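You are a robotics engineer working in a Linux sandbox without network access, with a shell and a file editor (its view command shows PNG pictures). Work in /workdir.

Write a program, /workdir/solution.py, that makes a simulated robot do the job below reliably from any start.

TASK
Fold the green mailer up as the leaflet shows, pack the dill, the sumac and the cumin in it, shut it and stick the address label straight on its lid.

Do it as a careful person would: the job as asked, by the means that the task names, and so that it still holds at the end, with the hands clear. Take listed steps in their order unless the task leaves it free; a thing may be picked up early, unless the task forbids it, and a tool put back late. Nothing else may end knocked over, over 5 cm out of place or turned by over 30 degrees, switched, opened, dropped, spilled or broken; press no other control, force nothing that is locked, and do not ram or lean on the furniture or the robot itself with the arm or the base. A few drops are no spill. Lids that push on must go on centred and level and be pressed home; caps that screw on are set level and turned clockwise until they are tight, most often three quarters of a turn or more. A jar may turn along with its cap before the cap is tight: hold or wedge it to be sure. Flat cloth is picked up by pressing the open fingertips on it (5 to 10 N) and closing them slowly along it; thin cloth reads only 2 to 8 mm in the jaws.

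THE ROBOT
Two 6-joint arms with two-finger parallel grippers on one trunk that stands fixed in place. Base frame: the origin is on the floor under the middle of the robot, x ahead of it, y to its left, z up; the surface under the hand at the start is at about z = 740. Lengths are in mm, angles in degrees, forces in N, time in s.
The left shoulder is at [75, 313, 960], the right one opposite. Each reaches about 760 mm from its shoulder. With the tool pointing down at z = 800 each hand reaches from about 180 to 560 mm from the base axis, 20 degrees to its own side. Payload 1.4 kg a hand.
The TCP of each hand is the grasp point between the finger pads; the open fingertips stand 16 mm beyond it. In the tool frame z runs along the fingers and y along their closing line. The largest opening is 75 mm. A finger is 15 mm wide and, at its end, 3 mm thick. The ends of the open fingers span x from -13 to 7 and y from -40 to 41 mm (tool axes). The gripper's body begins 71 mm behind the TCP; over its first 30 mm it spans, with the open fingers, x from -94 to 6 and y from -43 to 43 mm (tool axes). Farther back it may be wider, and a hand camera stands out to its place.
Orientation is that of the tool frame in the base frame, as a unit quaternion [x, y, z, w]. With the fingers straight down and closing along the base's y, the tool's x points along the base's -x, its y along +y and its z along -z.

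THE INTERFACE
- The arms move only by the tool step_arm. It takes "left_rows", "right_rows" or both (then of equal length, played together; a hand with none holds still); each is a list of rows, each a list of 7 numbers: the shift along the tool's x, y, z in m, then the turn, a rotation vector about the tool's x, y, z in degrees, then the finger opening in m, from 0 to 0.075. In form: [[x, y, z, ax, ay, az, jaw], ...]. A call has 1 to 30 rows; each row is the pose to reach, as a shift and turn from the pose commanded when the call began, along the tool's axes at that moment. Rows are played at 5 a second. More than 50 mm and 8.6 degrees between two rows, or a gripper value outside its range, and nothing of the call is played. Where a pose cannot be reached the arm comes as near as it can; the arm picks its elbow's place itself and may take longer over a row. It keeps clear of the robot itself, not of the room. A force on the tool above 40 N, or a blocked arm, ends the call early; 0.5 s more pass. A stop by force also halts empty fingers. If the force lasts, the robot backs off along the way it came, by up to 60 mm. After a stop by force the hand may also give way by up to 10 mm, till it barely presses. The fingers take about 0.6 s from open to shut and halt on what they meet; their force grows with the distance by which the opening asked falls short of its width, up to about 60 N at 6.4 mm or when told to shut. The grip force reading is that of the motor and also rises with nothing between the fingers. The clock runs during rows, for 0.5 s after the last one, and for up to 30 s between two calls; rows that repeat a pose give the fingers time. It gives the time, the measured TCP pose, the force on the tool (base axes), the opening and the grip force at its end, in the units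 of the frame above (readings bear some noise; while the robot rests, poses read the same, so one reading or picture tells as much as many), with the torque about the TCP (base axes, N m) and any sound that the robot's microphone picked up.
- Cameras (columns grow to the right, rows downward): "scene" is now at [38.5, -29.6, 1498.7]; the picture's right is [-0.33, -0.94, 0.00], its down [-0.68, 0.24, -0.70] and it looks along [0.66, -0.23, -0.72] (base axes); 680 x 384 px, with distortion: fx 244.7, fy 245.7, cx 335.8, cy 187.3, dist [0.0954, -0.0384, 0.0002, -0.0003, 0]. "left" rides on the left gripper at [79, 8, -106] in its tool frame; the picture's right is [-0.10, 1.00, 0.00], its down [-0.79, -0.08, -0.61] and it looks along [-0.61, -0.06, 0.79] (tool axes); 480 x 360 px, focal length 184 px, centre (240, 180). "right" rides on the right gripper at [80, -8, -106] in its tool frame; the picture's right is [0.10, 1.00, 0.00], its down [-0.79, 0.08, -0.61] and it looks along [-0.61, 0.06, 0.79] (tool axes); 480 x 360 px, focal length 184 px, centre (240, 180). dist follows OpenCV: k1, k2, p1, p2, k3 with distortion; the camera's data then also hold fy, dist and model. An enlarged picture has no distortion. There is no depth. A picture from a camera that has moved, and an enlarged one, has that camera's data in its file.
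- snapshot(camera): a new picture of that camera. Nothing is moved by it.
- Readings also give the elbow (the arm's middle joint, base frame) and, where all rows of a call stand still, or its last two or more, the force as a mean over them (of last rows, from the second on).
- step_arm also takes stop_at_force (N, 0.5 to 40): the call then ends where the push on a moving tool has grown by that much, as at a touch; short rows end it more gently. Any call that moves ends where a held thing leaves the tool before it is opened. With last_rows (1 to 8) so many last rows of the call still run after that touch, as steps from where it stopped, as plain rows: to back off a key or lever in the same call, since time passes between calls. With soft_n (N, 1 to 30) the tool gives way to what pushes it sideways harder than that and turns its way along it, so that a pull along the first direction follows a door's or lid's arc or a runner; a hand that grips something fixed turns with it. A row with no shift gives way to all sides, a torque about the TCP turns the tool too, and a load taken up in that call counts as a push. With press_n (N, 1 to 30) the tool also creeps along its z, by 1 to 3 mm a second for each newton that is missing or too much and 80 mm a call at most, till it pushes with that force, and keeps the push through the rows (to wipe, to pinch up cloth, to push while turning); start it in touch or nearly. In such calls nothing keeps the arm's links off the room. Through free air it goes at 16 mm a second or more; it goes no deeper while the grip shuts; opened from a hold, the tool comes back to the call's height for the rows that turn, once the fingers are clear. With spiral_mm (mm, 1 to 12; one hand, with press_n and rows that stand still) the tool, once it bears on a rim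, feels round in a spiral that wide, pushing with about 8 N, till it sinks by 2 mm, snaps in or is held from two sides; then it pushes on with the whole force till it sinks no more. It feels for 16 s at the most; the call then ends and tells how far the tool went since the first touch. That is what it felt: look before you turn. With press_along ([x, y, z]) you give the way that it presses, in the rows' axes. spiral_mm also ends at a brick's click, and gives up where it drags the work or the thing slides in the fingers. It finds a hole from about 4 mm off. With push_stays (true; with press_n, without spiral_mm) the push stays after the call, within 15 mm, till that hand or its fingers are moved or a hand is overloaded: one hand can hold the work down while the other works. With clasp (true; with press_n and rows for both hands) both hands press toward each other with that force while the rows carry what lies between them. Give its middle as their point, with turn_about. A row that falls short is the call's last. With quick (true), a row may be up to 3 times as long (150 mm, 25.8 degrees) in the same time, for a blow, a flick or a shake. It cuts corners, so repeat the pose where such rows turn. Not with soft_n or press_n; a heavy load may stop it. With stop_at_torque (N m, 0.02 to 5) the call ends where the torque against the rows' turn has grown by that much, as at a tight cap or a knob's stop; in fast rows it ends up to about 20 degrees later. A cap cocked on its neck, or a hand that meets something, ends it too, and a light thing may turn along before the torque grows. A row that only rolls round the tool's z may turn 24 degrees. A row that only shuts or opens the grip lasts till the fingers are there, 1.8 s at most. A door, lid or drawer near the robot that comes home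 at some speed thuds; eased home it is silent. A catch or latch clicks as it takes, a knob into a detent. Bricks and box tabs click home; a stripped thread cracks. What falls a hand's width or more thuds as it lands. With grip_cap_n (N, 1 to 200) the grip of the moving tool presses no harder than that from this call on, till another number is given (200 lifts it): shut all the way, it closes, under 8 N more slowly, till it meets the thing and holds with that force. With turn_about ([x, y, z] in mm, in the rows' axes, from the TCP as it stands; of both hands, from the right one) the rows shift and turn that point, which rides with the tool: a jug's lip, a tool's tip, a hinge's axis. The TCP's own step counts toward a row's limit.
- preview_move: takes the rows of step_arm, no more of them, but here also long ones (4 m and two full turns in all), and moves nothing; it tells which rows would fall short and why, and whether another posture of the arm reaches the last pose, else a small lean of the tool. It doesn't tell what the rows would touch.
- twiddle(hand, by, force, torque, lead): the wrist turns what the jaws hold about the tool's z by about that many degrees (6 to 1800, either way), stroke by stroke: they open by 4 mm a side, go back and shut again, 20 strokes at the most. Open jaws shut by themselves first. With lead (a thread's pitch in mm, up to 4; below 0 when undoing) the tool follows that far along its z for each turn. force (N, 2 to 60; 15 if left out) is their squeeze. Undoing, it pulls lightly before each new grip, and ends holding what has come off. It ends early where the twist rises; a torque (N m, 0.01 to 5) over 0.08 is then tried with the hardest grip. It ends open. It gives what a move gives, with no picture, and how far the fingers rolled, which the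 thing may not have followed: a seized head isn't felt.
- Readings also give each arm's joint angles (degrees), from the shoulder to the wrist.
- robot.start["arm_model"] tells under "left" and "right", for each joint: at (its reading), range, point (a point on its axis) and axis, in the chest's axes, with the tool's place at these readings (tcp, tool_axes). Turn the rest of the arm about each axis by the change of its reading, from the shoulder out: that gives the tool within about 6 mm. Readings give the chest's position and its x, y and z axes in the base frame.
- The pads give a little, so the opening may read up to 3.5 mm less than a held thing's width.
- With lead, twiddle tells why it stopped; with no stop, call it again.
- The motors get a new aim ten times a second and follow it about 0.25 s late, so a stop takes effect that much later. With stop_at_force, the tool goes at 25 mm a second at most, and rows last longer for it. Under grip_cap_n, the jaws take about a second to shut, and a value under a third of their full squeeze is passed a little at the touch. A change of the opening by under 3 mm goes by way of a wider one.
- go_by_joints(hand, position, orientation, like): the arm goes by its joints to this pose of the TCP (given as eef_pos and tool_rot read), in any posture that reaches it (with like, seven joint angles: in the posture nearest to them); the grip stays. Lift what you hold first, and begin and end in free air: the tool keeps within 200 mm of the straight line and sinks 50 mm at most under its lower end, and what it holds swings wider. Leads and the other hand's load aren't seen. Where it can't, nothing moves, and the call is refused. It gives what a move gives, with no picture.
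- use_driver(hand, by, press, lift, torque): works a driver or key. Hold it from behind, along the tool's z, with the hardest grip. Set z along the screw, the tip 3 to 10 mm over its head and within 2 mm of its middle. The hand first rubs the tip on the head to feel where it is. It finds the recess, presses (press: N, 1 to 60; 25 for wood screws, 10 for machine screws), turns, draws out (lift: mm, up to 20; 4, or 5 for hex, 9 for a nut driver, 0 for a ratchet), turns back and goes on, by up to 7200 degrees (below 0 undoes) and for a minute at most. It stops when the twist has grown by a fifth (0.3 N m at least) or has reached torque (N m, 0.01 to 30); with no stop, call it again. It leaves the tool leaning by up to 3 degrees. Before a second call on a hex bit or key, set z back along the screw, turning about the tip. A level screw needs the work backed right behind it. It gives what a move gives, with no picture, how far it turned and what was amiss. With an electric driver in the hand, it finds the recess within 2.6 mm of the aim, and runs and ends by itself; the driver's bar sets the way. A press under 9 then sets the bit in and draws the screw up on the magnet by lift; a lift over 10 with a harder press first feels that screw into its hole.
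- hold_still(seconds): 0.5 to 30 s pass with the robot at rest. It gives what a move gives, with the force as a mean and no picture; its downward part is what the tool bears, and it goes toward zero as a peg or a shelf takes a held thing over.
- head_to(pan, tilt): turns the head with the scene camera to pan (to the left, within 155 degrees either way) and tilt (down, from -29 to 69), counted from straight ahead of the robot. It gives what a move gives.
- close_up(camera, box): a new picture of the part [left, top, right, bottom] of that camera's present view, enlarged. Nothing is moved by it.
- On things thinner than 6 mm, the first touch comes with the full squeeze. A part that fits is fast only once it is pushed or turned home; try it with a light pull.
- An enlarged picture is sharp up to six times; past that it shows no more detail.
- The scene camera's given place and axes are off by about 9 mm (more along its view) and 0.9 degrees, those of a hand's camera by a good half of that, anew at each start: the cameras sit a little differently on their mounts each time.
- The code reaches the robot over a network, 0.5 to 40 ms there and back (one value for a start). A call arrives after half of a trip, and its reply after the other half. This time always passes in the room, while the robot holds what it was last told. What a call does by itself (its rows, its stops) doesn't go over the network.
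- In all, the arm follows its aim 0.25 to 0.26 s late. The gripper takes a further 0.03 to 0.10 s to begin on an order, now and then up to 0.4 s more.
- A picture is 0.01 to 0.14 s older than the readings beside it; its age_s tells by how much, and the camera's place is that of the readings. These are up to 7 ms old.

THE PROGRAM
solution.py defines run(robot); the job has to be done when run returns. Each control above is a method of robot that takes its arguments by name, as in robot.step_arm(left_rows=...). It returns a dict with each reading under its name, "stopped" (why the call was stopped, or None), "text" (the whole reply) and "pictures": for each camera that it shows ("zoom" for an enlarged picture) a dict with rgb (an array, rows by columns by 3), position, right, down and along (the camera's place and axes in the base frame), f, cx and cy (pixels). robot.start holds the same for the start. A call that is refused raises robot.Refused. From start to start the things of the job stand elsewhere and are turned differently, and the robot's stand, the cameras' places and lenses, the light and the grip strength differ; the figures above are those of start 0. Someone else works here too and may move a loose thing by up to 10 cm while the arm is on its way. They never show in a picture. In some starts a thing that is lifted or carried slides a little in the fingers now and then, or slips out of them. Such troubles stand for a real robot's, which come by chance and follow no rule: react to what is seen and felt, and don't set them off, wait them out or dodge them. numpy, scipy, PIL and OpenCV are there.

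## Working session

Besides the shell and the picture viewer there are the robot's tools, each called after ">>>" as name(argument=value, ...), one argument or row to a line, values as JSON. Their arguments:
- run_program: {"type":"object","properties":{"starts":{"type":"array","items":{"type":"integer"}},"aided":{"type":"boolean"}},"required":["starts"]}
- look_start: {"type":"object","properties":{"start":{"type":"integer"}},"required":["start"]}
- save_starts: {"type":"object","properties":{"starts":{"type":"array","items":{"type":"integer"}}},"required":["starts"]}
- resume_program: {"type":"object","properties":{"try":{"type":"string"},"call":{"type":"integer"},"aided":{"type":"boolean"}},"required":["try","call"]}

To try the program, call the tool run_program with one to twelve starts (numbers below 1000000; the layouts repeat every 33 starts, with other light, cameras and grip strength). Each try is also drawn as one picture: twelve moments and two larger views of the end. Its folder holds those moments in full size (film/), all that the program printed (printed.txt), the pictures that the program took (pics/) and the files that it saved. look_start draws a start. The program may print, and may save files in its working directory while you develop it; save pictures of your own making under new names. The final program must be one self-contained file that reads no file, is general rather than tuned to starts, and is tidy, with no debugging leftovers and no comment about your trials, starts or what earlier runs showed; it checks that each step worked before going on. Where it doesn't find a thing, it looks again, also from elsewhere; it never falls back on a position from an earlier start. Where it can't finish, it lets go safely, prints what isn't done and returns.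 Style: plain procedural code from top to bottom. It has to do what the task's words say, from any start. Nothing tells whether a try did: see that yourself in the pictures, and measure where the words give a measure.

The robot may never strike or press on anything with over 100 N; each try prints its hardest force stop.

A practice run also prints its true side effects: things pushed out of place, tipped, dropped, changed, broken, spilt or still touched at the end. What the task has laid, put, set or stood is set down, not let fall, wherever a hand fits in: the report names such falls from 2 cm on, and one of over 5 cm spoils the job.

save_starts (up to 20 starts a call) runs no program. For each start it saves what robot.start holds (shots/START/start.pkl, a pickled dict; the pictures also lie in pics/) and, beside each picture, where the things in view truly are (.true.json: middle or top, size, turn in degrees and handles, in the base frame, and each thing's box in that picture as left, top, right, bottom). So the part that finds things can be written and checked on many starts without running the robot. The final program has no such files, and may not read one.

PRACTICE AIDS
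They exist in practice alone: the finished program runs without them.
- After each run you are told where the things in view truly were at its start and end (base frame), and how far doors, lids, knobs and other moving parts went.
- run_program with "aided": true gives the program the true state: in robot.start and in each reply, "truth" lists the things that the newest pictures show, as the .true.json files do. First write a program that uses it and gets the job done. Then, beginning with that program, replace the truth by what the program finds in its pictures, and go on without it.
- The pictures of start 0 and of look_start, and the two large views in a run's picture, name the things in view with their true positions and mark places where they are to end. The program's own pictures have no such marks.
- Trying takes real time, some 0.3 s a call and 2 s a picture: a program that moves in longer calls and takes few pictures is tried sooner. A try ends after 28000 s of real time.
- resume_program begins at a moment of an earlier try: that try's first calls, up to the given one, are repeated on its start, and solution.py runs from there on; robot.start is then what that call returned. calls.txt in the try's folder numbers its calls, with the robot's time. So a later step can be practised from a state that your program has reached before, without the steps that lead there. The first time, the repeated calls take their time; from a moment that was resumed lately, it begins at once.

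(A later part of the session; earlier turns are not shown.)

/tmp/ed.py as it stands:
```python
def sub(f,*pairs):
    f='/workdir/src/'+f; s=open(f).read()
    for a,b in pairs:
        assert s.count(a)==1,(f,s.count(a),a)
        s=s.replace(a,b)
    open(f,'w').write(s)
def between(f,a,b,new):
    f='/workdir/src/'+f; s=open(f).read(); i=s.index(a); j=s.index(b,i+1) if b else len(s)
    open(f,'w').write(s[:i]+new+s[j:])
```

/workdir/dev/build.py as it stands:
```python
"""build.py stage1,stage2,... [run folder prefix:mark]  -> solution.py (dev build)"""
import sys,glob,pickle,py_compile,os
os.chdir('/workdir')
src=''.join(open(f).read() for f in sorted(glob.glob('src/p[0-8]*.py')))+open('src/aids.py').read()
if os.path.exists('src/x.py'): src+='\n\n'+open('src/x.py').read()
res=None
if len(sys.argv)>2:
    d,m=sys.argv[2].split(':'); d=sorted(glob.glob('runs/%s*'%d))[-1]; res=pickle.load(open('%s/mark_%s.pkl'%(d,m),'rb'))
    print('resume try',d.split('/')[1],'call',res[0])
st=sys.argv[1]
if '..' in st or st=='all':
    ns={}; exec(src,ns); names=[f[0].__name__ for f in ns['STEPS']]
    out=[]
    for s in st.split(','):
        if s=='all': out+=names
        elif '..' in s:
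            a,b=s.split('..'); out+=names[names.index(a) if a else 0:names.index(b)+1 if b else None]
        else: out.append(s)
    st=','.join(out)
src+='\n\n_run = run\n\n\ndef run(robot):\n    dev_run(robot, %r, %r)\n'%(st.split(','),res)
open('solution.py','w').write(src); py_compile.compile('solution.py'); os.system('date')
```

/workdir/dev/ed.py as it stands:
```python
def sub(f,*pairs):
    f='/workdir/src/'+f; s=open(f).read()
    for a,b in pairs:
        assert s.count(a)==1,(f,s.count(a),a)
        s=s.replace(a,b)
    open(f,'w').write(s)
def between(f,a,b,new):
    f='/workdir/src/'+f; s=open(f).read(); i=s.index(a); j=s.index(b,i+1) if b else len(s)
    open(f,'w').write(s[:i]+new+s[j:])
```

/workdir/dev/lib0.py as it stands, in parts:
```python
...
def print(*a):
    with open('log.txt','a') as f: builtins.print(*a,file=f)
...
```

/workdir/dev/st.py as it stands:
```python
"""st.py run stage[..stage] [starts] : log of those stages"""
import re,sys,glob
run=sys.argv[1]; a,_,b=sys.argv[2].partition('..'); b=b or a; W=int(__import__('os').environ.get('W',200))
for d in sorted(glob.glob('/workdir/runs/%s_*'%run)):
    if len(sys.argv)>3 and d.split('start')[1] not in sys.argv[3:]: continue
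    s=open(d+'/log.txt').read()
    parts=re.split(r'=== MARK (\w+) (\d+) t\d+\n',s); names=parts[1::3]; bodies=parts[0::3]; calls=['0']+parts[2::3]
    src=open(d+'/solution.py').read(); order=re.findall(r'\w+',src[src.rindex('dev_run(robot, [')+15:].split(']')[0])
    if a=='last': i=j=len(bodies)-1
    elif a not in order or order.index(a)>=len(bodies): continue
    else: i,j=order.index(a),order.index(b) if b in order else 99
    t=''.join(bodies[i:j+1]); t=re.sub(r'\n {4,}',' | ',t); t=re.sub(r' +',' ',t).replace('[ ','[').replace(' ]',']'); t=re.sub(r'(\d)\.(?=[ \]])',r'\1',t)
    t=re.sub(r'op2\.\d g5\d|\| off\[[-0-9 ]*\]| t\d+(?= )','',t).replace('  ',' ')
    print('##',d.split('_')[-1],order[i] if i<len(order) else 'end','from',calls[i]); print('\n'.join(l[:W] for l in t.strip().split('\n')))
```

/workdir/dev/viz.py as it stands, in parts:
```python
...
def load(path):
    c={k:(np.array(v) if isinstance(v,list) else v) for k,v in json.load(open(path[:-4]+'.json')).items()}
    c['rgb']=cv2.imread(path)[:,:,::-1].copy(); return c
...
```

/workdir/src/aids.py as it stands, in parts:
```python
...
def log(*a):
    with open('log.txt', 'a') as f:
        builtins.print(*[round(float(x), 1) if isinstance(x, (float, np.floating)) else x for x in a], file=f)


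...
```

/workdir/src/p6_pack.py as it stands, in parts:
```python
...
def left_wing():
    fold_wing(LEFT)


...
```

View /workdir/runs/067_start159/film.png

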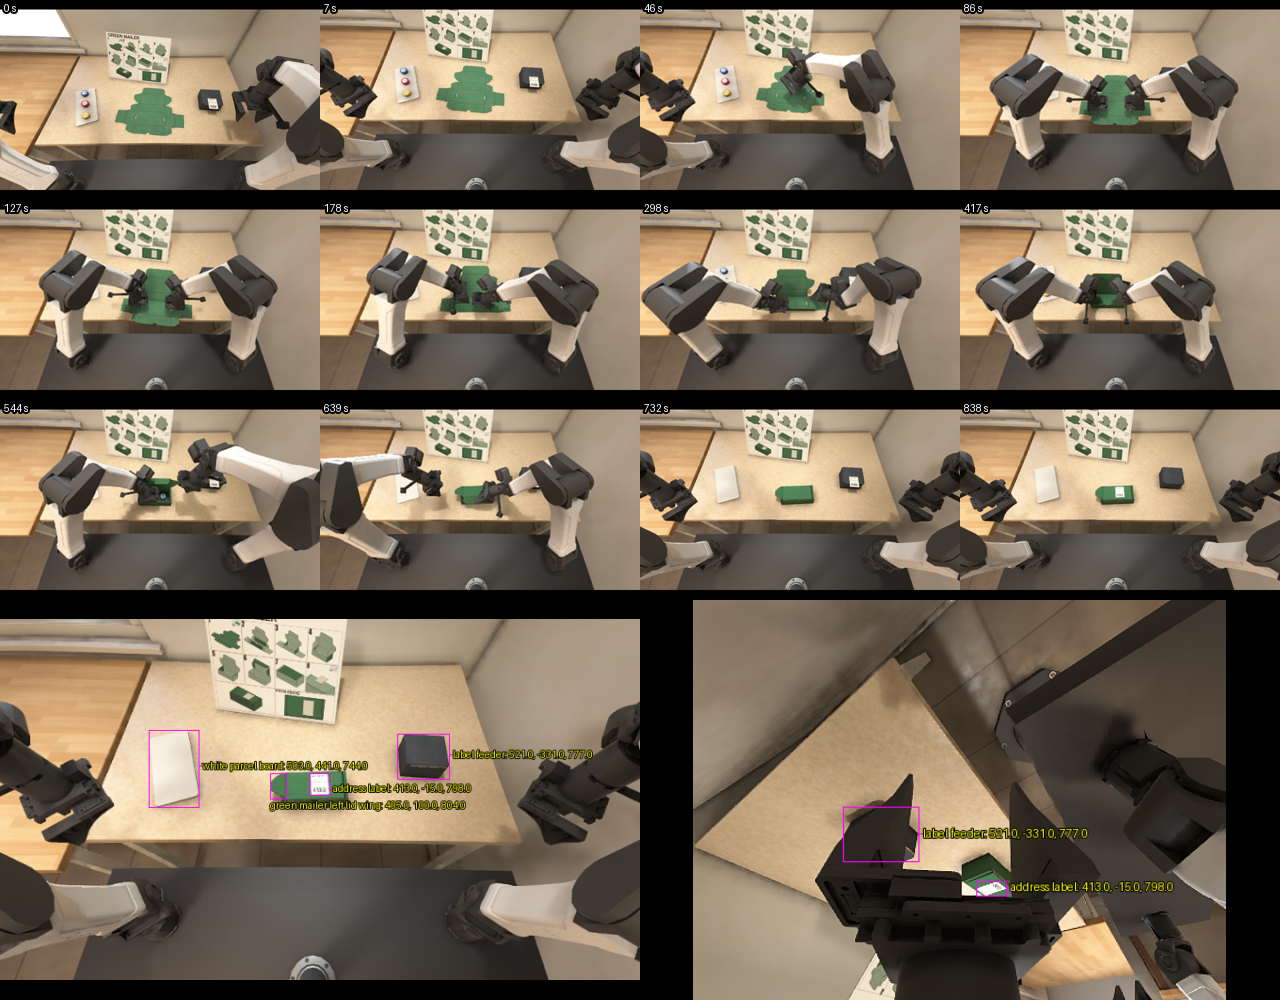

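```bash
cd /workdir && cat > /tmp/w.py <<'EOF'
import glob,re
for d in sorted(glob.glob('runs/06[457]_*')):
    t=open(d+'/log.txt').read()
    out=[]
    for a,b,k in (('fold_tuck','right_wing','rwg'),('right_wing','left_wing','lwg')):
        m=re.search(r'MARK %s(.*?)MARK %s'%(a,b),t,re.S)
        if not m: continue
        s=m[1]; L=[l for l in s.split('\n') if ' wing L[' in l][-1]
        e=re.findall(r' e(\[[^\]]*\])',L)
        tr=re.findall(k+r'=(-?\d+)',s); seen=re.findall(r'wing[=:](-?\d+)',s)
        out.append('%s eL%s eR%s true %s seen %s'%(k,e[0],e[1],'/'.join(tr[-2:]),seen[-1:] ))
    m=re.search(r'MARK left_wing(.*?)MARK lower_lid',t,re.S)
    print(d[5:].replace('start',''),' | '.join(out),'||',' '.join(re.findall(r'[lr]wg=-?\d+',m[1])) if m else '')
EOF
python3 /tmp/w.py
```

```text
064_66 rwg eL[-2 -2 -1] eR[0 -1 1] true 151/86 seen [] | lwg eL[-2 0 -4] eR[2 0 -3] true 151/86 seen [] || lwg=88 rwg=88
064_67 rwg eL[-1 2 0] eR[2 -2 -1] true 145/82 seen [] | lwg eL[1 -2 -2] eR[3 -3 -1] true 150/86 seen [] || lwg=88 rwg=88
064_70  || 
064_72 rwg eL[-3 -8 -1] eR[1 -2 -2] true 150/86 seen [] | lwg eL[-1 -1 -1] eR[3 -5 -1] true 149/85 seen [] || rwg=88 lwg=88
064_73 rwg eL[-4 -6 -1] eR[0 -4 0] true 151/86 seen [] | lwg eL[-1 0 -2] eR[2 -4 -2] true 152/86 seen [] || lwg=88 rwg=88
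064_75  || 
064_76 rwg eL[-2 -1 -1] eR[2 0 0] true 148/84 seen [] | lwg eL[-1 -2 0] eR[3 -1 -1] true 147/84 seen [] || rwg=88 lwg=88
064_79 rwg eL[-1 0 -2] eR[0 0 0] true 151/86 seen [] | lwg eL[-2 -2 -1] eR[-1 2 -2] true 150/86 seen [] || lwg=88 rwg=88
064_81 rwg eL[-3 0 0] eR[1 -1 1] true 149/85 seen [] | lwg eL[-2 -3 -3] eR[2 -2 -1] true 150/85 seen [] || lwg=88 rwg=88
064_91 rwg eL[-1 0 -1] eR[3 -1 -2] true 148/84 seen ['95'] | lwg eL[0 -4 -1] eR[1 0 -1] true 145/82 seen [] || rwg=88 lwg=88
064_95 rwg eL[-2 0 -1] eR[1 -1 0] true 150/86 seen [] | lwg eL[-1 1 0] eR[1 2 -2] true 151/85 seen [] || lwg=88 rwg=88
064_96 rwg eL[-3 0 0] eR[0 -2 -1] true 149/85 seen [] | lwg eL[-1 -4 0] eR[0 -1 -1] true 151/86 seen [] || rwg=88 lwg=88
065_38 rwg eL[-2 1 -1] eR[1 -2 1] true 149/85 seen [] | lwg eL[0 -1 -2] eR[-1 3 -2] true 152/87 seen [] || rwg=88
065_41 rwg eL[-6 -12 -1] eR[-1 0 -1] true 152/87 seen [] | lwg eL[-1 0 -3] eR[4 -4 -2] true 149/85 seen [] || lwg=88 rwg=88
065_44 rwg eL[-2 -1 0] eR[1 -3 -2] true 149/85 seen [] | lwg eL[-1 -2 -4] eR[1 -2 -1] true 152/87 seen [] || rwg=88 lwg=88
065_47 rwg eL[0 2 -2] eR[2 -3 -2] true 148/84 seen [] | lwg eL[-2 -1 -1] eR[1 2 -1] true 150/85 seen [] || lwg=88 rwg=88
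065_49 rwg eL[-1 4 1] eR[3 0 -1] true 147/83 seen [] | lwg eL[-1 -3 -1] eR[4 -4 -1] true 149/85 seen [] || lwg=88 rwg=88
065_50 rwg eL[-2 0 -1] eR[3 -1 -2] true 148/84 seen [] | lwg eL[0 -2 -4] eR[0 3 -2] true 149/86 seen [] || rwg=88 lwg=88
065_52 rwg eL[-1 -2 -2] eR[0 -2 0] true 150/86 seen [] | lwg eL[0 -2 0] eR[5 -5 -2] true 151/85 seen [] || lwg=88 rwg=88
065_54 rwg eL[0 -1 -1] eR[1 -1 -1] true 149/85 seen [] | lwg eL[-2 -2 -2] eR[0 1 -1] true 151/86 seen [] || lwg=88 rwg=88
065_56 rwg eL[-1 0 -1] eR[0 1 1] true 152/86 seen [] | lwg eL[1 -1 -2] eR[0 1 -1] true 153/88 seen [] || rwg=88
065_59 rwg eL[-3 -6 -1] eR[2 -2 2] true 149/85 seen [] | lwg eL[-2 -3 0] eR[3 -1 -3] true 149/84 seen [] || lwg=88 rwg=88
065_61 rwg eL[-1 0 -1] eR[0 0 -1] true 150/85 seen [] | lwg eL[-1 0 -4] eR[-1 2 -1] true 149/85 seen [] || lwg=88 rwg=88
065_64 rwg eL[-2 -1 -1] eR[0 -2 -1] true 151/86 seen [] | lwg eL[-1 -1 -3] eR[2 -1 -1] true 152/85 seen [] || lwg=88 rwg=88
067_134  || 
067_135 rwg eL[-8 -12 -1] eR[2 -3 -1] true  seen ['81'] | lwg eL[-2 -2 -1] eR[-1 -2 -1] true  seen ['85'] || 
067_136 rwg eL[-3 -1 -1] eR[0 0 0] true  seen ['87'] | lwg eL[1 -3 0] eR[0 2 -1] true  seen ['88'] || 
067_141 rwg eL[-1 2 -1] eR[0 -1 0] true  seen ['86'] | lwg eL[-1 -1 -2] eR[3 1 -2] true  seen ['83'] || 
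067_144 rwg eL[-5 -7 -1] eR[0 -1 0] true  seen ['79'] | lwg eL[-1 -2 -3] eR[3 -1 -1] true  seen ['86'] || 
067_150 rwg eL[-2 0 -1] eR[0 -2 1] true  seen ['85'] | lwg eL[-1 -1 -1] eR[0 1 -2] true  seen ['83'] || 
067_152 rwg eL[0 1 -3] eR[2 0 -1] true  seen ['86'] | lwg eL[-1 -2 -2] eR[-1 2 -1] true  seen ['86'] || 
067_154 rwg eL[0 1 1] eR[1 -2 0] true  seen ['87'] | lwg eL[0 0 -1] eR[2 0 -1] true  seen ['88'] || 
067_156 rwg eL[-2 -1 -2] eR[1 -2 0] true  seen ['83'] | lwg eL[0 -2 -3] eR[4 -3 -2] true  seen ['88'] || 
067_159 rwg eL[-1 -1 -1] eR[0 -2 -2] true  seen ['95'] | lwg eL[-6 6 0] eR[12 -10 -4] true  seen ['84'] || 
067_162 rwg eL[-2 -1 -1] eR[1 -1 0] true  seen ['86'] | lwg eL[0 -2 -5] eR[3 -2 -3] true  seen ['86'] || 
067_164 rwg eL[-1 2 -2] eR[0 -1 -1] true  seen ['99'] | lwg eL[-1 -3 -2] eR[2 -1 -1] true  seen ['83'] || 
```

```bash
cd /workdir && sed -n '/MARK right_wing/,/MARK lower_lid/p' runs/067_start159/log.txt | cut -c1-170 | sed 's/ t[0-9]* / /'; echo; sed -n '/MARK right_wing/,/MARK left_wing/p' runs/067_start150/log.txt | grep "bend\|wing L\|behind\|look" | cut -c1-170| sed 's/ t[0-9]* / /'; grep -h "^left \|^right " runs/067_start159/log.txt runs/067_start134/log.txt
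```

```text
=== MARK right_wing 400 t572
    look#407 100/4 box[396 49 -91]
#407 hold R[24 -48 32] e[0 0 -1] F[-2 1 5] r[2 0 -1] op2.4 g58
    look#409 151/5 box[400 16 -90]
#413 behind L[-114 90 99] e[0 1 1] F[0 0 -2] op40.6 g0 R[26 -48 32] e[0 0 -1] F[-3 2 4] r[2 0 -1] op2.4 g58
#414 bend 20 3.0 [0 0 0] L[-114 51 101] e[-2 -6 -2] F[-2 6 0] op40.5 g0 R[26 -50 32] e[1 -1 -1] F[-2 2 5] op2.4 g58
#416 bend 30 2.1 [0 0 0] L[-113 44 101] e[-3 0 -1] F[-1 6 -1] op40.5 g0 R[26 -50 32] e[1 -2 -1] F[-1 1 5] op2.4 g58
#418 bend 40 2.2 [0 0 0] L[-106 32 103] e[1 -5 0] F[-2 5 -2] op40.5 g0 R[34 -57 29] e[8 -9 -4] F[1 -1 2] op2.5 g57
#420 bend 58 2.5 [0 0 0] L[-97 26 94] e[0 -3 1] F[-3 6 -1] op40.5 g0 R[34 -58 29] e[8 -9 -4] F[1 -2 5] op2.8 g58
#422 bend 76 2.2 [0 0 0] L[-87 25 92] e[-1 -4 0] F[-3 0 2] op40.8 g0 R[34 -58 29] e[8 -9 -4] F[1 -1 5] op2.8 g58
#424 wing L[-86 39 97] e[-1 1 1] F[-3 0 1] op40.8 g0 R[34 -58 29] e[8 -9 -4] F[1 0 5] op2.8 g58
#426 wing L[-73 43 93] e[-3 7 0] F[-4 1 2] r[3 1 0] op30.1 g0 R[34 -58 29] e[8 -9 -4] F[2 0 5] op2.8 g58
#428 wing L[-62 46 92] e[-6 6 0] F[-10 1 5] op19.3 g0 R[37 -58 29] e[12 -10 -4] F[4 -1 8] r[0 -2 -2] op2.7 g58
    look#436 149/6 back=93 lid=13 left wing=84 box[389 1 -91]
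#436 let L[-195 -11 116] e[0 1 1] F[0 4 -1] op40.1 g0 R[93 -43 112] e[2 -7 -1] F[-1 3 -1] op39.5 g0
=== MARK left_wing 437 t614
#444 ready R[-13 15 139] e[2 -4 -6] F[-1 -1 7]
#447 lid R[-16 -45 74] e[-1 -1 -3] F[0 -3 6]
    look#451 177/15 back=104 box[422 5 -87]
#451 let R[102 -81 152] e[-1 4 1] F[0 3 -2] r[1 -1 -2]
TROUBLE #452 lower_lid the lid crease stands at only 12 degrees
UNREACH right [ 284.3 -143.2  253.8] [-21.4   3.6 101.5  86.   52.2 -44.6] 2.1
#464 ready R[-11 7 124] e[4 4 -14] F[0 0 1] r[1 -3 -1]
#467 lid R[-14 -37 73] e[1 7 -4] F[2 2 3]
    look#471 164/20 back=94 lid=42 box[416 4 -88]
#471 let R[106 -33 151] e[-1 2 -1] F[0 5 -1]
=== MARK lower_lid 472 t686

    look#402 131/1 lid=-3
#405 behind L[-114 83 99] e[0 0 -1] F[0 5 0] op40.6 g0 R[26 -48 31] e[0 1 -2] F[1 -1 11] op2.6 g53
#406 bend 14 3.0 [0 0 0] L[-116 52 98] e[-2 -1 -1] F[1 7 -2] op40.1 g0 R[26 -48 31] e[0 1 -2] F[0 -1 11] op2.6 g53
#408 bend 26 2.7 [0 0 0] L[-115 45 98] e[-3 0 -1] F[1 5 0] op40.0 g0 R[26 -48 31] e[0 1 -2] F[1 -1 10] op2.6 g53
#410 bend 42 2.6 [0 0 0] L[-110 37 98] e[-1 -2 -1] F[-2 6 -1] op40.0 g0 R[26 -48 31] e[0 1 -2] F[1 -1 10] op2.6 g53
#412 bend 62 2.2 [0 0 0] L[-103 31 97] e[0 -3 -1] F[-3 5 -1] op40.3 g0 R[26 -48 31] e[0 1 -2] F[1 -1 10] op2.6 g53
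#414 bend 76 1.8 [0 0 0] L[-94 30 97] e[-1 -4 0] F[-2 -1 3] op40.5 g0 R[26 -48 31] e[0 1 -2] F[1 0 9] op2.6 g53
#416 wing L[-85 29 97] e[-1 -4 1] F[-3 1 2] op40.5 g0 R[26 -48 31] e[0 1 -2] F[0 -1 10] op2.6 g52
#418 wing L[-72 29 93] e[-2 -3 0] F[-2 -1 2] op30.8 g0 R[26 -48 31] e[0 1 -2] F[-1 0 10] op2.6 g53
#420 wing L[-57 36 91] e[-1 -1 -1] F[-2 -4 2] op17.6 g0 R[26 -48 31] e[0 1 -2] F[0 0 10] op2.6 g53
    look#428 185/8 left wing=83
left 11 1.1 1.9 [-9.9  1.2 12.3]
right 12 1.2 1.7 [ 5.2 -2.  -8.4]
left 11 1.5 2.6 [-3.3 -6.5  4.3]
right 11 1.6 3.6 [ 3.1  1.3 -4.8]
```

```bash
cd /workdir && grep "look#" runs/067_start134/log.txt | awk -F'[# ]+' '$3>=276 && $3<=400' | cut -c1-120; sed -n 272,280p runs/067_start134/calls.txt; echo; W=200 python3 dev/st.py 067 pack 152 136 | cut -c1-220; echo; grep -h " held R" runs/06[457]*/log.txt | sed 's/.*\(op.*\)/\1/' | tr '\n' ';'
```

```text
    look#285 247/10 left top=16 left inner=0
    look#292 135/13 front=80 box[379 108 -86]
    look#295 93/9 front=89 back=82
    look#315 80/54 back=87 box[386 108 -90]
    look#317 77/54
    look#319 77/54
    look#321 79/54
    look#330 165/27 front=79 back=78 left outer=84 left top=-0
    look#332 157/15 box[391 107 -92]
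    look#337 141/8 back=75 box[391 112 -86]
    look#339 159/8 front=81 box[372 104 -90]
    look#342 107/11 box[388 101 -92]
    look#354 102/11 back=84 lid=-0
    look#358 108/27 front=78 box[394 101 -95]
    look#369 197/23 back=79 left top=25 box[398 97 -95]
    look#376 151/15 box[403 101 -91]
    look#378 155/12 front=81 back=75 box[375 102 -91]
    look#381 115/7 front=89
    look#392 98/8 back=84
    look#396 106/44
272 446.0 s step_arm
273 446.1 s close_up
274 447.3 s step_arm
275 447.4 s close_up
276 449.3 s step_arm
277 449.4 s close_up
278 452.1 s step_arm
279 452.9 s go_by_joints
280 456.7 s step_arm

## start136 pack from 279
dill [702 277 748] 0.84 | sumac [618 279 748] 0.66 | cumin [534 281 748] 0.73 | sumac [630 281 748] 0.63 
#289 tin L[-267 238 15] e[0 4 1] F[-1 3 2] r[2 0 0] op41.1 g50
#294 set L[53 7 15] e[3 4 3] F[0 0 2] op41.1 g51 | look#297 223/5 lid=0 | sumac [400 -24 743] 0.63 | cumin [538 282 748] 0.70 
#304 tin L[-269 143 14] e[-1 3 1] F[-1 -2 2] r[2 1 1] op40.7 g51
#308 set L[4 9 11] e[4 5 1] F[-1 -2 0] op40.7 g51 | cumin [403 17 743] 0.83 | dill [716 280 748] 0.69 
#320 tin L[-270 325 22] e[1 5 6] F[0 0 2] r[3 0 0] op40.4 g50
#324 set L[-44 5 16] e[1 1 0] F[0 0 2] op40.4 g50 | dill [400 78 743] 0.71 
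TROUBLE #328 pack the dill is not in its place in the mailer | dill [400 78 743] 0.71 | sumac [401 -25 743] 0.63 | cumin [403 18 743] 0.83 | dill [405 48 743] 0.15 
 #342 TEXT the left forearm leant on something, up to 9 N
 #343 TEXT the left forearm leant on something, up to 10 N
 #344 TEXT the left forearm leant on something, up to 10 N
#344 tin L[-51 23 15] e[10 19 7] F[0 1 4] r[4 -2 0] op40.4 g51
 #345 TEXT the left forearm leant on something, up to 9 N
#347 set L[-47 9 15] e[1 5 4] F[-1 0 7] op40.4 g50 | look#350 219/8 front=85 back=83 box[399 21 -93] | dill [405 76 743] 0.69
## start152 pack from 281
dill [777 338 748] 0.82 | sumac [698 312 748] 0.75 | cumin [617 285 748] 0.78 | sumac [708 311 748] 0.61 
#291 tin L[-287 324 17] e[0 5 2] F[0 1 1] r[2 0 1] op40.5 g60
#296 set L[55 9 18] e[4 6 3] F[-1 -1 2] op40.5 g60 | look#299 224/6 box[398 21 -90] | sumac [407 -19 743] 0.65 | cumin [625 284 748] 0.67 
#308 tin L[-261 232 14] e[1 4 0] F[-1 6 5] r[3 0 1] op40.7 g60
#314 set L[5 11 13] e[4 7 2] F[1 -1 3] op40.7 g60 | cumin [408 22 743] 0.87 
#324 fetch L[-316 383 30] e[1 -2 -3] F[-1 -6 9]
#326 fetch L[-314 327 11] e[1 -12 -22] F[0 6 2] r[-3 0 1] | dill [745 336 748] 0.75 
#336 fetch L[-315 352 30] e[0 -1 -3] F[1 -4 9]
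#338 fetch L[-314 312 11] e[0 -11 -22] F[0 5 1] r[-3 0 1] | dill [725 335 748] 0.83 | dill [746 333 748] 0.70 
#352 fetch L[-311 352 30] e[1 -2 -3] F[-2 -4 9]
#354 fetch L[-310 321 30] e[1 -2 -3] F[0 5 4] | dill [664 331 748] 0.82 | dill [676 332 748] 0.71 
#366 tin L[-311 285 17] e[0 4 3] F[0 -1 2] r[3 0 1] op40.8 g59
 #367 TEXT stopped in row 10 (left hand): the held thing left the tool; the commanded pose is now the measured one
 #367 STOPPED stopped in row 10 (left hand): the held thing left the tool; the commanded pose is now the measured one
TROUBLE #368 pack stopped in row 10 (left hand): the held thing left the tool; the commanded pose is now the measured one | dill [621 316 748] 0.15 | dill [589 322 748] 0.82 | sumac [408 -21 743] 0.66
#388 tin L[-304 202 15] e[-1 5 2] F[1 -6 2] op40.7 g59
#393 set L[-44 8 12] e[4 4 1] F[0 0 1] op40.7 g60 | dill [407 73 743] 0.66

op2.5 g21;op2.1 g59;op2.1 g51;op2.2 g50;op2.4 g57;op2.2 g51;op1.9 g57;op2.2 g53;op2.4 g19;op2.3 g59;op2.1 g50;op2.7 g16;op2.3 g51;op2.2 g52;op2.2 g55;op2.4 g17;op2.3 g19;op2.7 g19;op2.7 g20;op2.0 g53;op2.7 g19;op2.3 g51;op2.1 g54;op1.9 g54;op2.3 g54;op2.8 g17;op2.3 g57;op2.1 g57;op3.0 g6;op2.4 g18;op2.3 g50;op2.4 g52;op2.2 g51;op2.1 g51;op2.3 g26;op2.4 g20;op2.4 g53;op2.6 g19;op2.7 g19;op2.5 g20;op2.4 g20;
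```

```bash
cd /workdir && cat > /tmp/e.py <<'EOF'
exec(open('dev/ed.py').read())
s=open('dev/build.py').read()
s=s.replace("""    print('resume try'""","""    import base64,zlib,numpy as np
    unpack=lambda r:pickle.loads(zlib.decompress(base64.b64decode(r[1])))
    state,truth=unpack(res)
    if 'dev_frame' not in state:
        t=np.array(pickle.load(open('dev/layouts.pkl','rb'))[int(d.split('start')[1])%33]['place'],float)
        state['dev_frame']=(t,unpack(pickle.load(open(d+'/mark_survey.pkl','rb')))[0]['box'])
    res=(int(sys.argv[3]) if len(sys.argv)>3 else res[0],base64.b64encode(zlib.compress(pickle.dumps((state,truth)))).decode())
    print('resume try'""")
open('dev/build.py','w').write(s)
EOF
python3 /tmp/e.py; python3 dev/build.py left_wing,lower_lid 067_start159:right_wing
```

```text
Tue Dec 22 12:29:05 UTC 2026
resume try 067_start159 call 400
```

>>> resume_program(
  try="067_start159",
  call=400,
  aided=true,
)

```text
start 159: the program ran to its end; ended at 655 s after 56 calls; force stops 0; side effects: none; picture: runs/068_start159/film.png
truly, at the start (base frame, mm): green mailer middle [412.0, 40.0, 741.0], turned -95.0 degrees; dill middle [583.0, 469.0, 759.0], turned 109.0 degrees; green mailer inside top [416.0, 40.0, 743.0], turned -95.0 degrees; sumac middle [503.0, 441.0, 759.0], turned 109.0 degrees; cumin middle [422.0, 414.0, 759.0], turned 109.0 degrees; address label middle [474.0, -328.0, 815.0], turned -94.0 degrees; label feeder middle [521.0, -331.0, 777.0], turned -94.0 degrees; green mailer right inner wall middle [397.0, -138.0, 741.0], turned to 0.0 degrees (shut 90.0, open 0.0); green mailer right wall top middle [399.0, -109.0, 741.0], turned to -0.0 degrees (shut 90.0, open 0.0); white parcel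 board middle [503.0, 441.0, 744.0], turned 109.0 degrees; green mailer right outer wall middle [402.0, -79.0, 741.0], turned to -0.0 degrees (shut 90.0, open 0.0); green mailer right front ear middle [332.0, -63.0, 741.0], turned to -0.0 degrees (shut 90.0, open 0.0); green mailer right back ear middle [474.0, -75.0, 741.0], turned to 0.0 degrees (shut 90.0, open 0.0)
truly, at the end (base frame, mm): green mailer middle [296.0, 15.0, 741.0], turned -91.0 degrees; dill middle [309.0, -37.0, 754.0], turned 23.0 degrees; green mailer inside top [300.0, 15.0, 743.0], turned -91.0 degrees; sumac middle [311.0, 18.0, 754.0], turned 29.0 degrees; cumin middle [311.0, 68.0, 754.0], turned 29.0 degrees; address label middle [474.0, -328.0, 815.0], turned -94.0 degrees; green mailer right lid wing middle [318.0, -68.0, 839.0], turned to 88.0 degrees (shut 90.0, open 0.0); green mailer left lid wing middle [340.0, 115.0, 839.0], turned to 1.4 degrees (shut 90.0, open 0.0); green mailer right wall top middle [294.0, -75.0, 795.0], turned to 80.5 degrees (shut 90.0, open 0.0); green mailer tuck flap middle [334.0, 14.0, 907.0], turned to 2.5 degrees (shut 90.0, open 0.0); green mailer lid middle [338.0, 14.0, 839.0], turned to 1.5 degrees (shut 90.0, open 0.0); green mailer left wall top middle [298.0, 105.0, 795.0], turned to 81.0 degrees (shut 90.0, open 0.0); green mailer right outer wall middle [293.0, -78.0, 768.0], turned to 89.5 degrees (shut 90.0, open 0.0); green mailer right inner wall middle [294.0, -71.0, 770.0], turned to 98.6 degrees (shut 90.0, open 0.0); green mailer left back ear middle [324.0, 105.0, 766.0], turned to 89.4 degrees (shut 90.0, open 0.0); green mailer left outer wall middle [298.0, 109.0, 768.0], turned to 89.5 degrees (shut 90.0, open 0.0)
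truly, parts that move: green mailer right inner wall turns from 90 (shut) to 0 (open) degrees: 0 at the start, 0 to 107.6 on the way, 98.6 at the end; green mailer right wall top turns from 90 (shut) to 0 (open) degrees: -0 at the start, -0.7 to 97.3 on the way, 80.5 at the end; green mailer right outer wall turns from 90 (shut) to 0 (open) degrees: -0 at the start, -0.1 to 90.4 on the way, 89.5 at the end; green mailer right front ear turns from 90 (shut) to 0 (open) degrees: -0 at the start, -2.7 to 161.5 on the way, 89.4 at the end; green mailer right back ear turns from 90 (shut) to 0 (open) degrees: 0 at the start, -3.8 to 156.7 on the way, 89.4 at the end; green mailer left inner wall turns from 90 (shut) to 0 (open) degrees: -0 at the start, -0 to 108.6 on the way, 98.1 at the end; green mailer left front ear turns from 90 (shut) to 0 (open) degrees: -0 at the start, -2.7 to 167.7 on the way, 89.4 at the end; green mailer left wall top turns from 90 (shut) to 0 (open) degrees: -0 at the start, -0 to 97.6 on the way, 81 at the end
The mailer is folded, packed, shut and labelled.
```

```bash
cd /workdir && grep "#44[47] \|#451 \|#46[47] " runs/067_start159/log.txt | cut -c1-80; grep -h " ready R\[-\| lid R\[" runs/06[57]*/log.txt | sed 's/#[0-9]* t[0-9]* //' | paste - - | cut -c1-130 | head -24; python3 - <<'EOF'
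import cv2,numpy as np,pickle
im=cv2.imread('runs/067_start159/film.png')
fr=[im[400+55:400+135,320*k+100:320*k+220] for k in range(4)]
cv2.imwrite('/tmp/a.png',cv2.resize(np.hstack(fr),None,fx=3,fy=3,interpolation=cv2.INTER_CUBIC))
import glob
for f in sorted(glob.glob('runs/067_start159/l_04[3-7]*.pkl')):
    d=pickle.load(open(f,'rb')); print(d['call'],np.round(d['place']),{k:round(d['seen'][k]) for k in ('base','back','lid','tuck','left wing','right wing')})
EOF
```

```text
#444 t633 ready R[-13 15 139] e[2 -4 -6] F[-1 -1 7]
#447 t643 lid R[-16 -45 74] e[-1 -1 -3] F[0 -3 6]
    look#451 177/15 back=104 box[422 5 -87]
#451 t646 let R[102 -81 152] e[-1 4 1] F[0 3 -2] r[1 -1 -2]
#464 t673 ready R[-11 7 124] e[4 4 -14] F[0 0 1] r[1 -3 -1]
#467 t682 lid R[-14 -37 73] e[1 7 -4] F[2 2 3]
ready R[-15 43 143] e[0 -2 -4] F[0 -1 9]	lid R[-15 -42 76] e[0 1 -1] F[1 -1 3]
ready R[-15 54 142] e[0 -2 -4] F[0 0 10]	lid R[-15 -46 75] e[0 -3 -2] F[1 -1 5]
ready R[-15 41 144] e[0 -4 -4] F[0 -3 8]	lid R[-15 -45 75] e[0 -1 -2] F[1 0 2]
ready R[-15 42 144] e[0 -2 -4] F[0 -1 10]	lid R[-15 -43 76] e[0 1 -1] F[1 -1 3]
ready R[-15 44 144] e[0 -1 -4] F[0 1 9]	lid R[-14 -42 75] e[1 2 -2] F[1 0 4]
ready R[-14 39 143] e[1 -4 -4] F[0 0 10]	lid R[-15 -44 75] e[0 -1 -2] F[1 0 5]
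ready R[-14 49 143] e[1 -2 -4] F[-1 -2 8]	lid R[-14 -46 77] e[1 -2 0] F[1 0 4]
ready R[-15 44 144] e[0 -3 -4] F[1 -3 9]	lid R[-15 -44 74] e[0 0 -3] F[1 -2 4]
ready R[-14 42 144] e[1 -7 -3] F[-1 2 8]	lid R[-13 -47 74] e[2 -3 -3] F[0 0 4]
ready R[-15 43 144] e[0 -2 -4] F[2 -1 10]	lid R[-16 -42 74] e[-1 2 -3] F[1 1 4]
ready R[-14 42 143] e[1 -3 -5] F[-1 2 10]	lid R[-13 -43 75] e[2 1 -2] F[1 -1 3]
ready R[-15 40 144] e[0 -4 -4] F[0 0 10]	lid R[-15 -45 74] e[0 -2 -3] F[2 0 4]
ready R[-14 51 143] e[1 -3 -4] F[-1 -3 8]	lid R[-13 -48 74] e[2 -5 -3] F[1 -2 4]
ready R[-16 43 143] e[-1 -2 -4] F[2 -3 9]	lid R[-15 -46 76] e[0 -2 -1] F[1 -1 4]
ready R[-14 48 143] e[1 -5 -4] F[1 -4 9]	lid R[-13 -44 72] e[2 0 -5] F[1 0 3]
ready R[-15 47 143] e[0 -2 -4] F[2 -1 10]	lid R[-15 -43 75] e[0 1 -2] F[2 -3 3]
ready R[-15 41 143] e[0 -3 -4] F[1 -3 9]	lid R[-15 -42 76] e[0 1 -1] F[0 0 4]
ready R[-15 41 143] e[0 -3 -4] F[1 -4 9]	lid R[-15 -43 75] e[0 1 -2] F[1 0 3]
ready R[-14 42 143] e[1 -2 -4] F[0 -1 9]	lid R[-15 -42 72] e[0 2 -5] F[1 -2 4]
ready R[-16 42 144] e[-1 -4 -4] F[0 1 10]	lid R[-15 -43 75] e[0 1 -2] F[0 -1 3]
ready R[-13 15 139] e[2 -4 -6] F[-1 -1 7]	lid R[-16 -45 74] e[-1 -1 -3] F[0 -3 6]
ready R[-11 7 124] e[4 4 -14] F[0 0 1] r[1 -3 -1]	lid R[-14 -37 73] e[1 7 -4] F[2 2 3]
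ready R[-14 43 144] e[1 -4 -4] F[-1 -4 9]	lid R[-14 -47 75] e[1 -3 -2] F[0 0 4]
ready R[-16 44 143] e[-1 -2 -4] F[0 1 9]	lid R[-15 -45 76] e[0 -1 -1] F[1 0 4]
436 [389.   1. -91.] {'base': 0, 'back': 93, 'lid': 13, 'tuck': 71, 'left wing': 84, 'right wing': 95}
439 [389.   0. -91.] {'base': 0, 'back': 92, 'lid': 15, 'tuck': 71, 'left wing': 83, 'right wing': 95}
451 [422.   5. -87.] {'base': 0, 'back': 104, 'lid': 12, 'tuck': 71, 'left wing': 84, 'right wing': 95}
460 [422.   5. -87.] {'base': 0, 'back': 102, 'lid': 15, 'tuck': 71, 'left wing': 84, 'right wing': 95}
462 [422.   5. -86.] {'base': 0, 'back': 102, 'lid': 15, 'tuck': 71, 'left wing': 84, 'right wing': 95}
471 [416.   4. -88.] {'base': 0, 'back': 94, 'lid': 42, 'tuck': 71, 'left wing': 84, 'right wing': 95}
474 [416.   4. -89.] {'base': 0, 'back': 94, 'lid': 43, 'tuck': 71, 'left wing': 84, 'right wing': 95}
```

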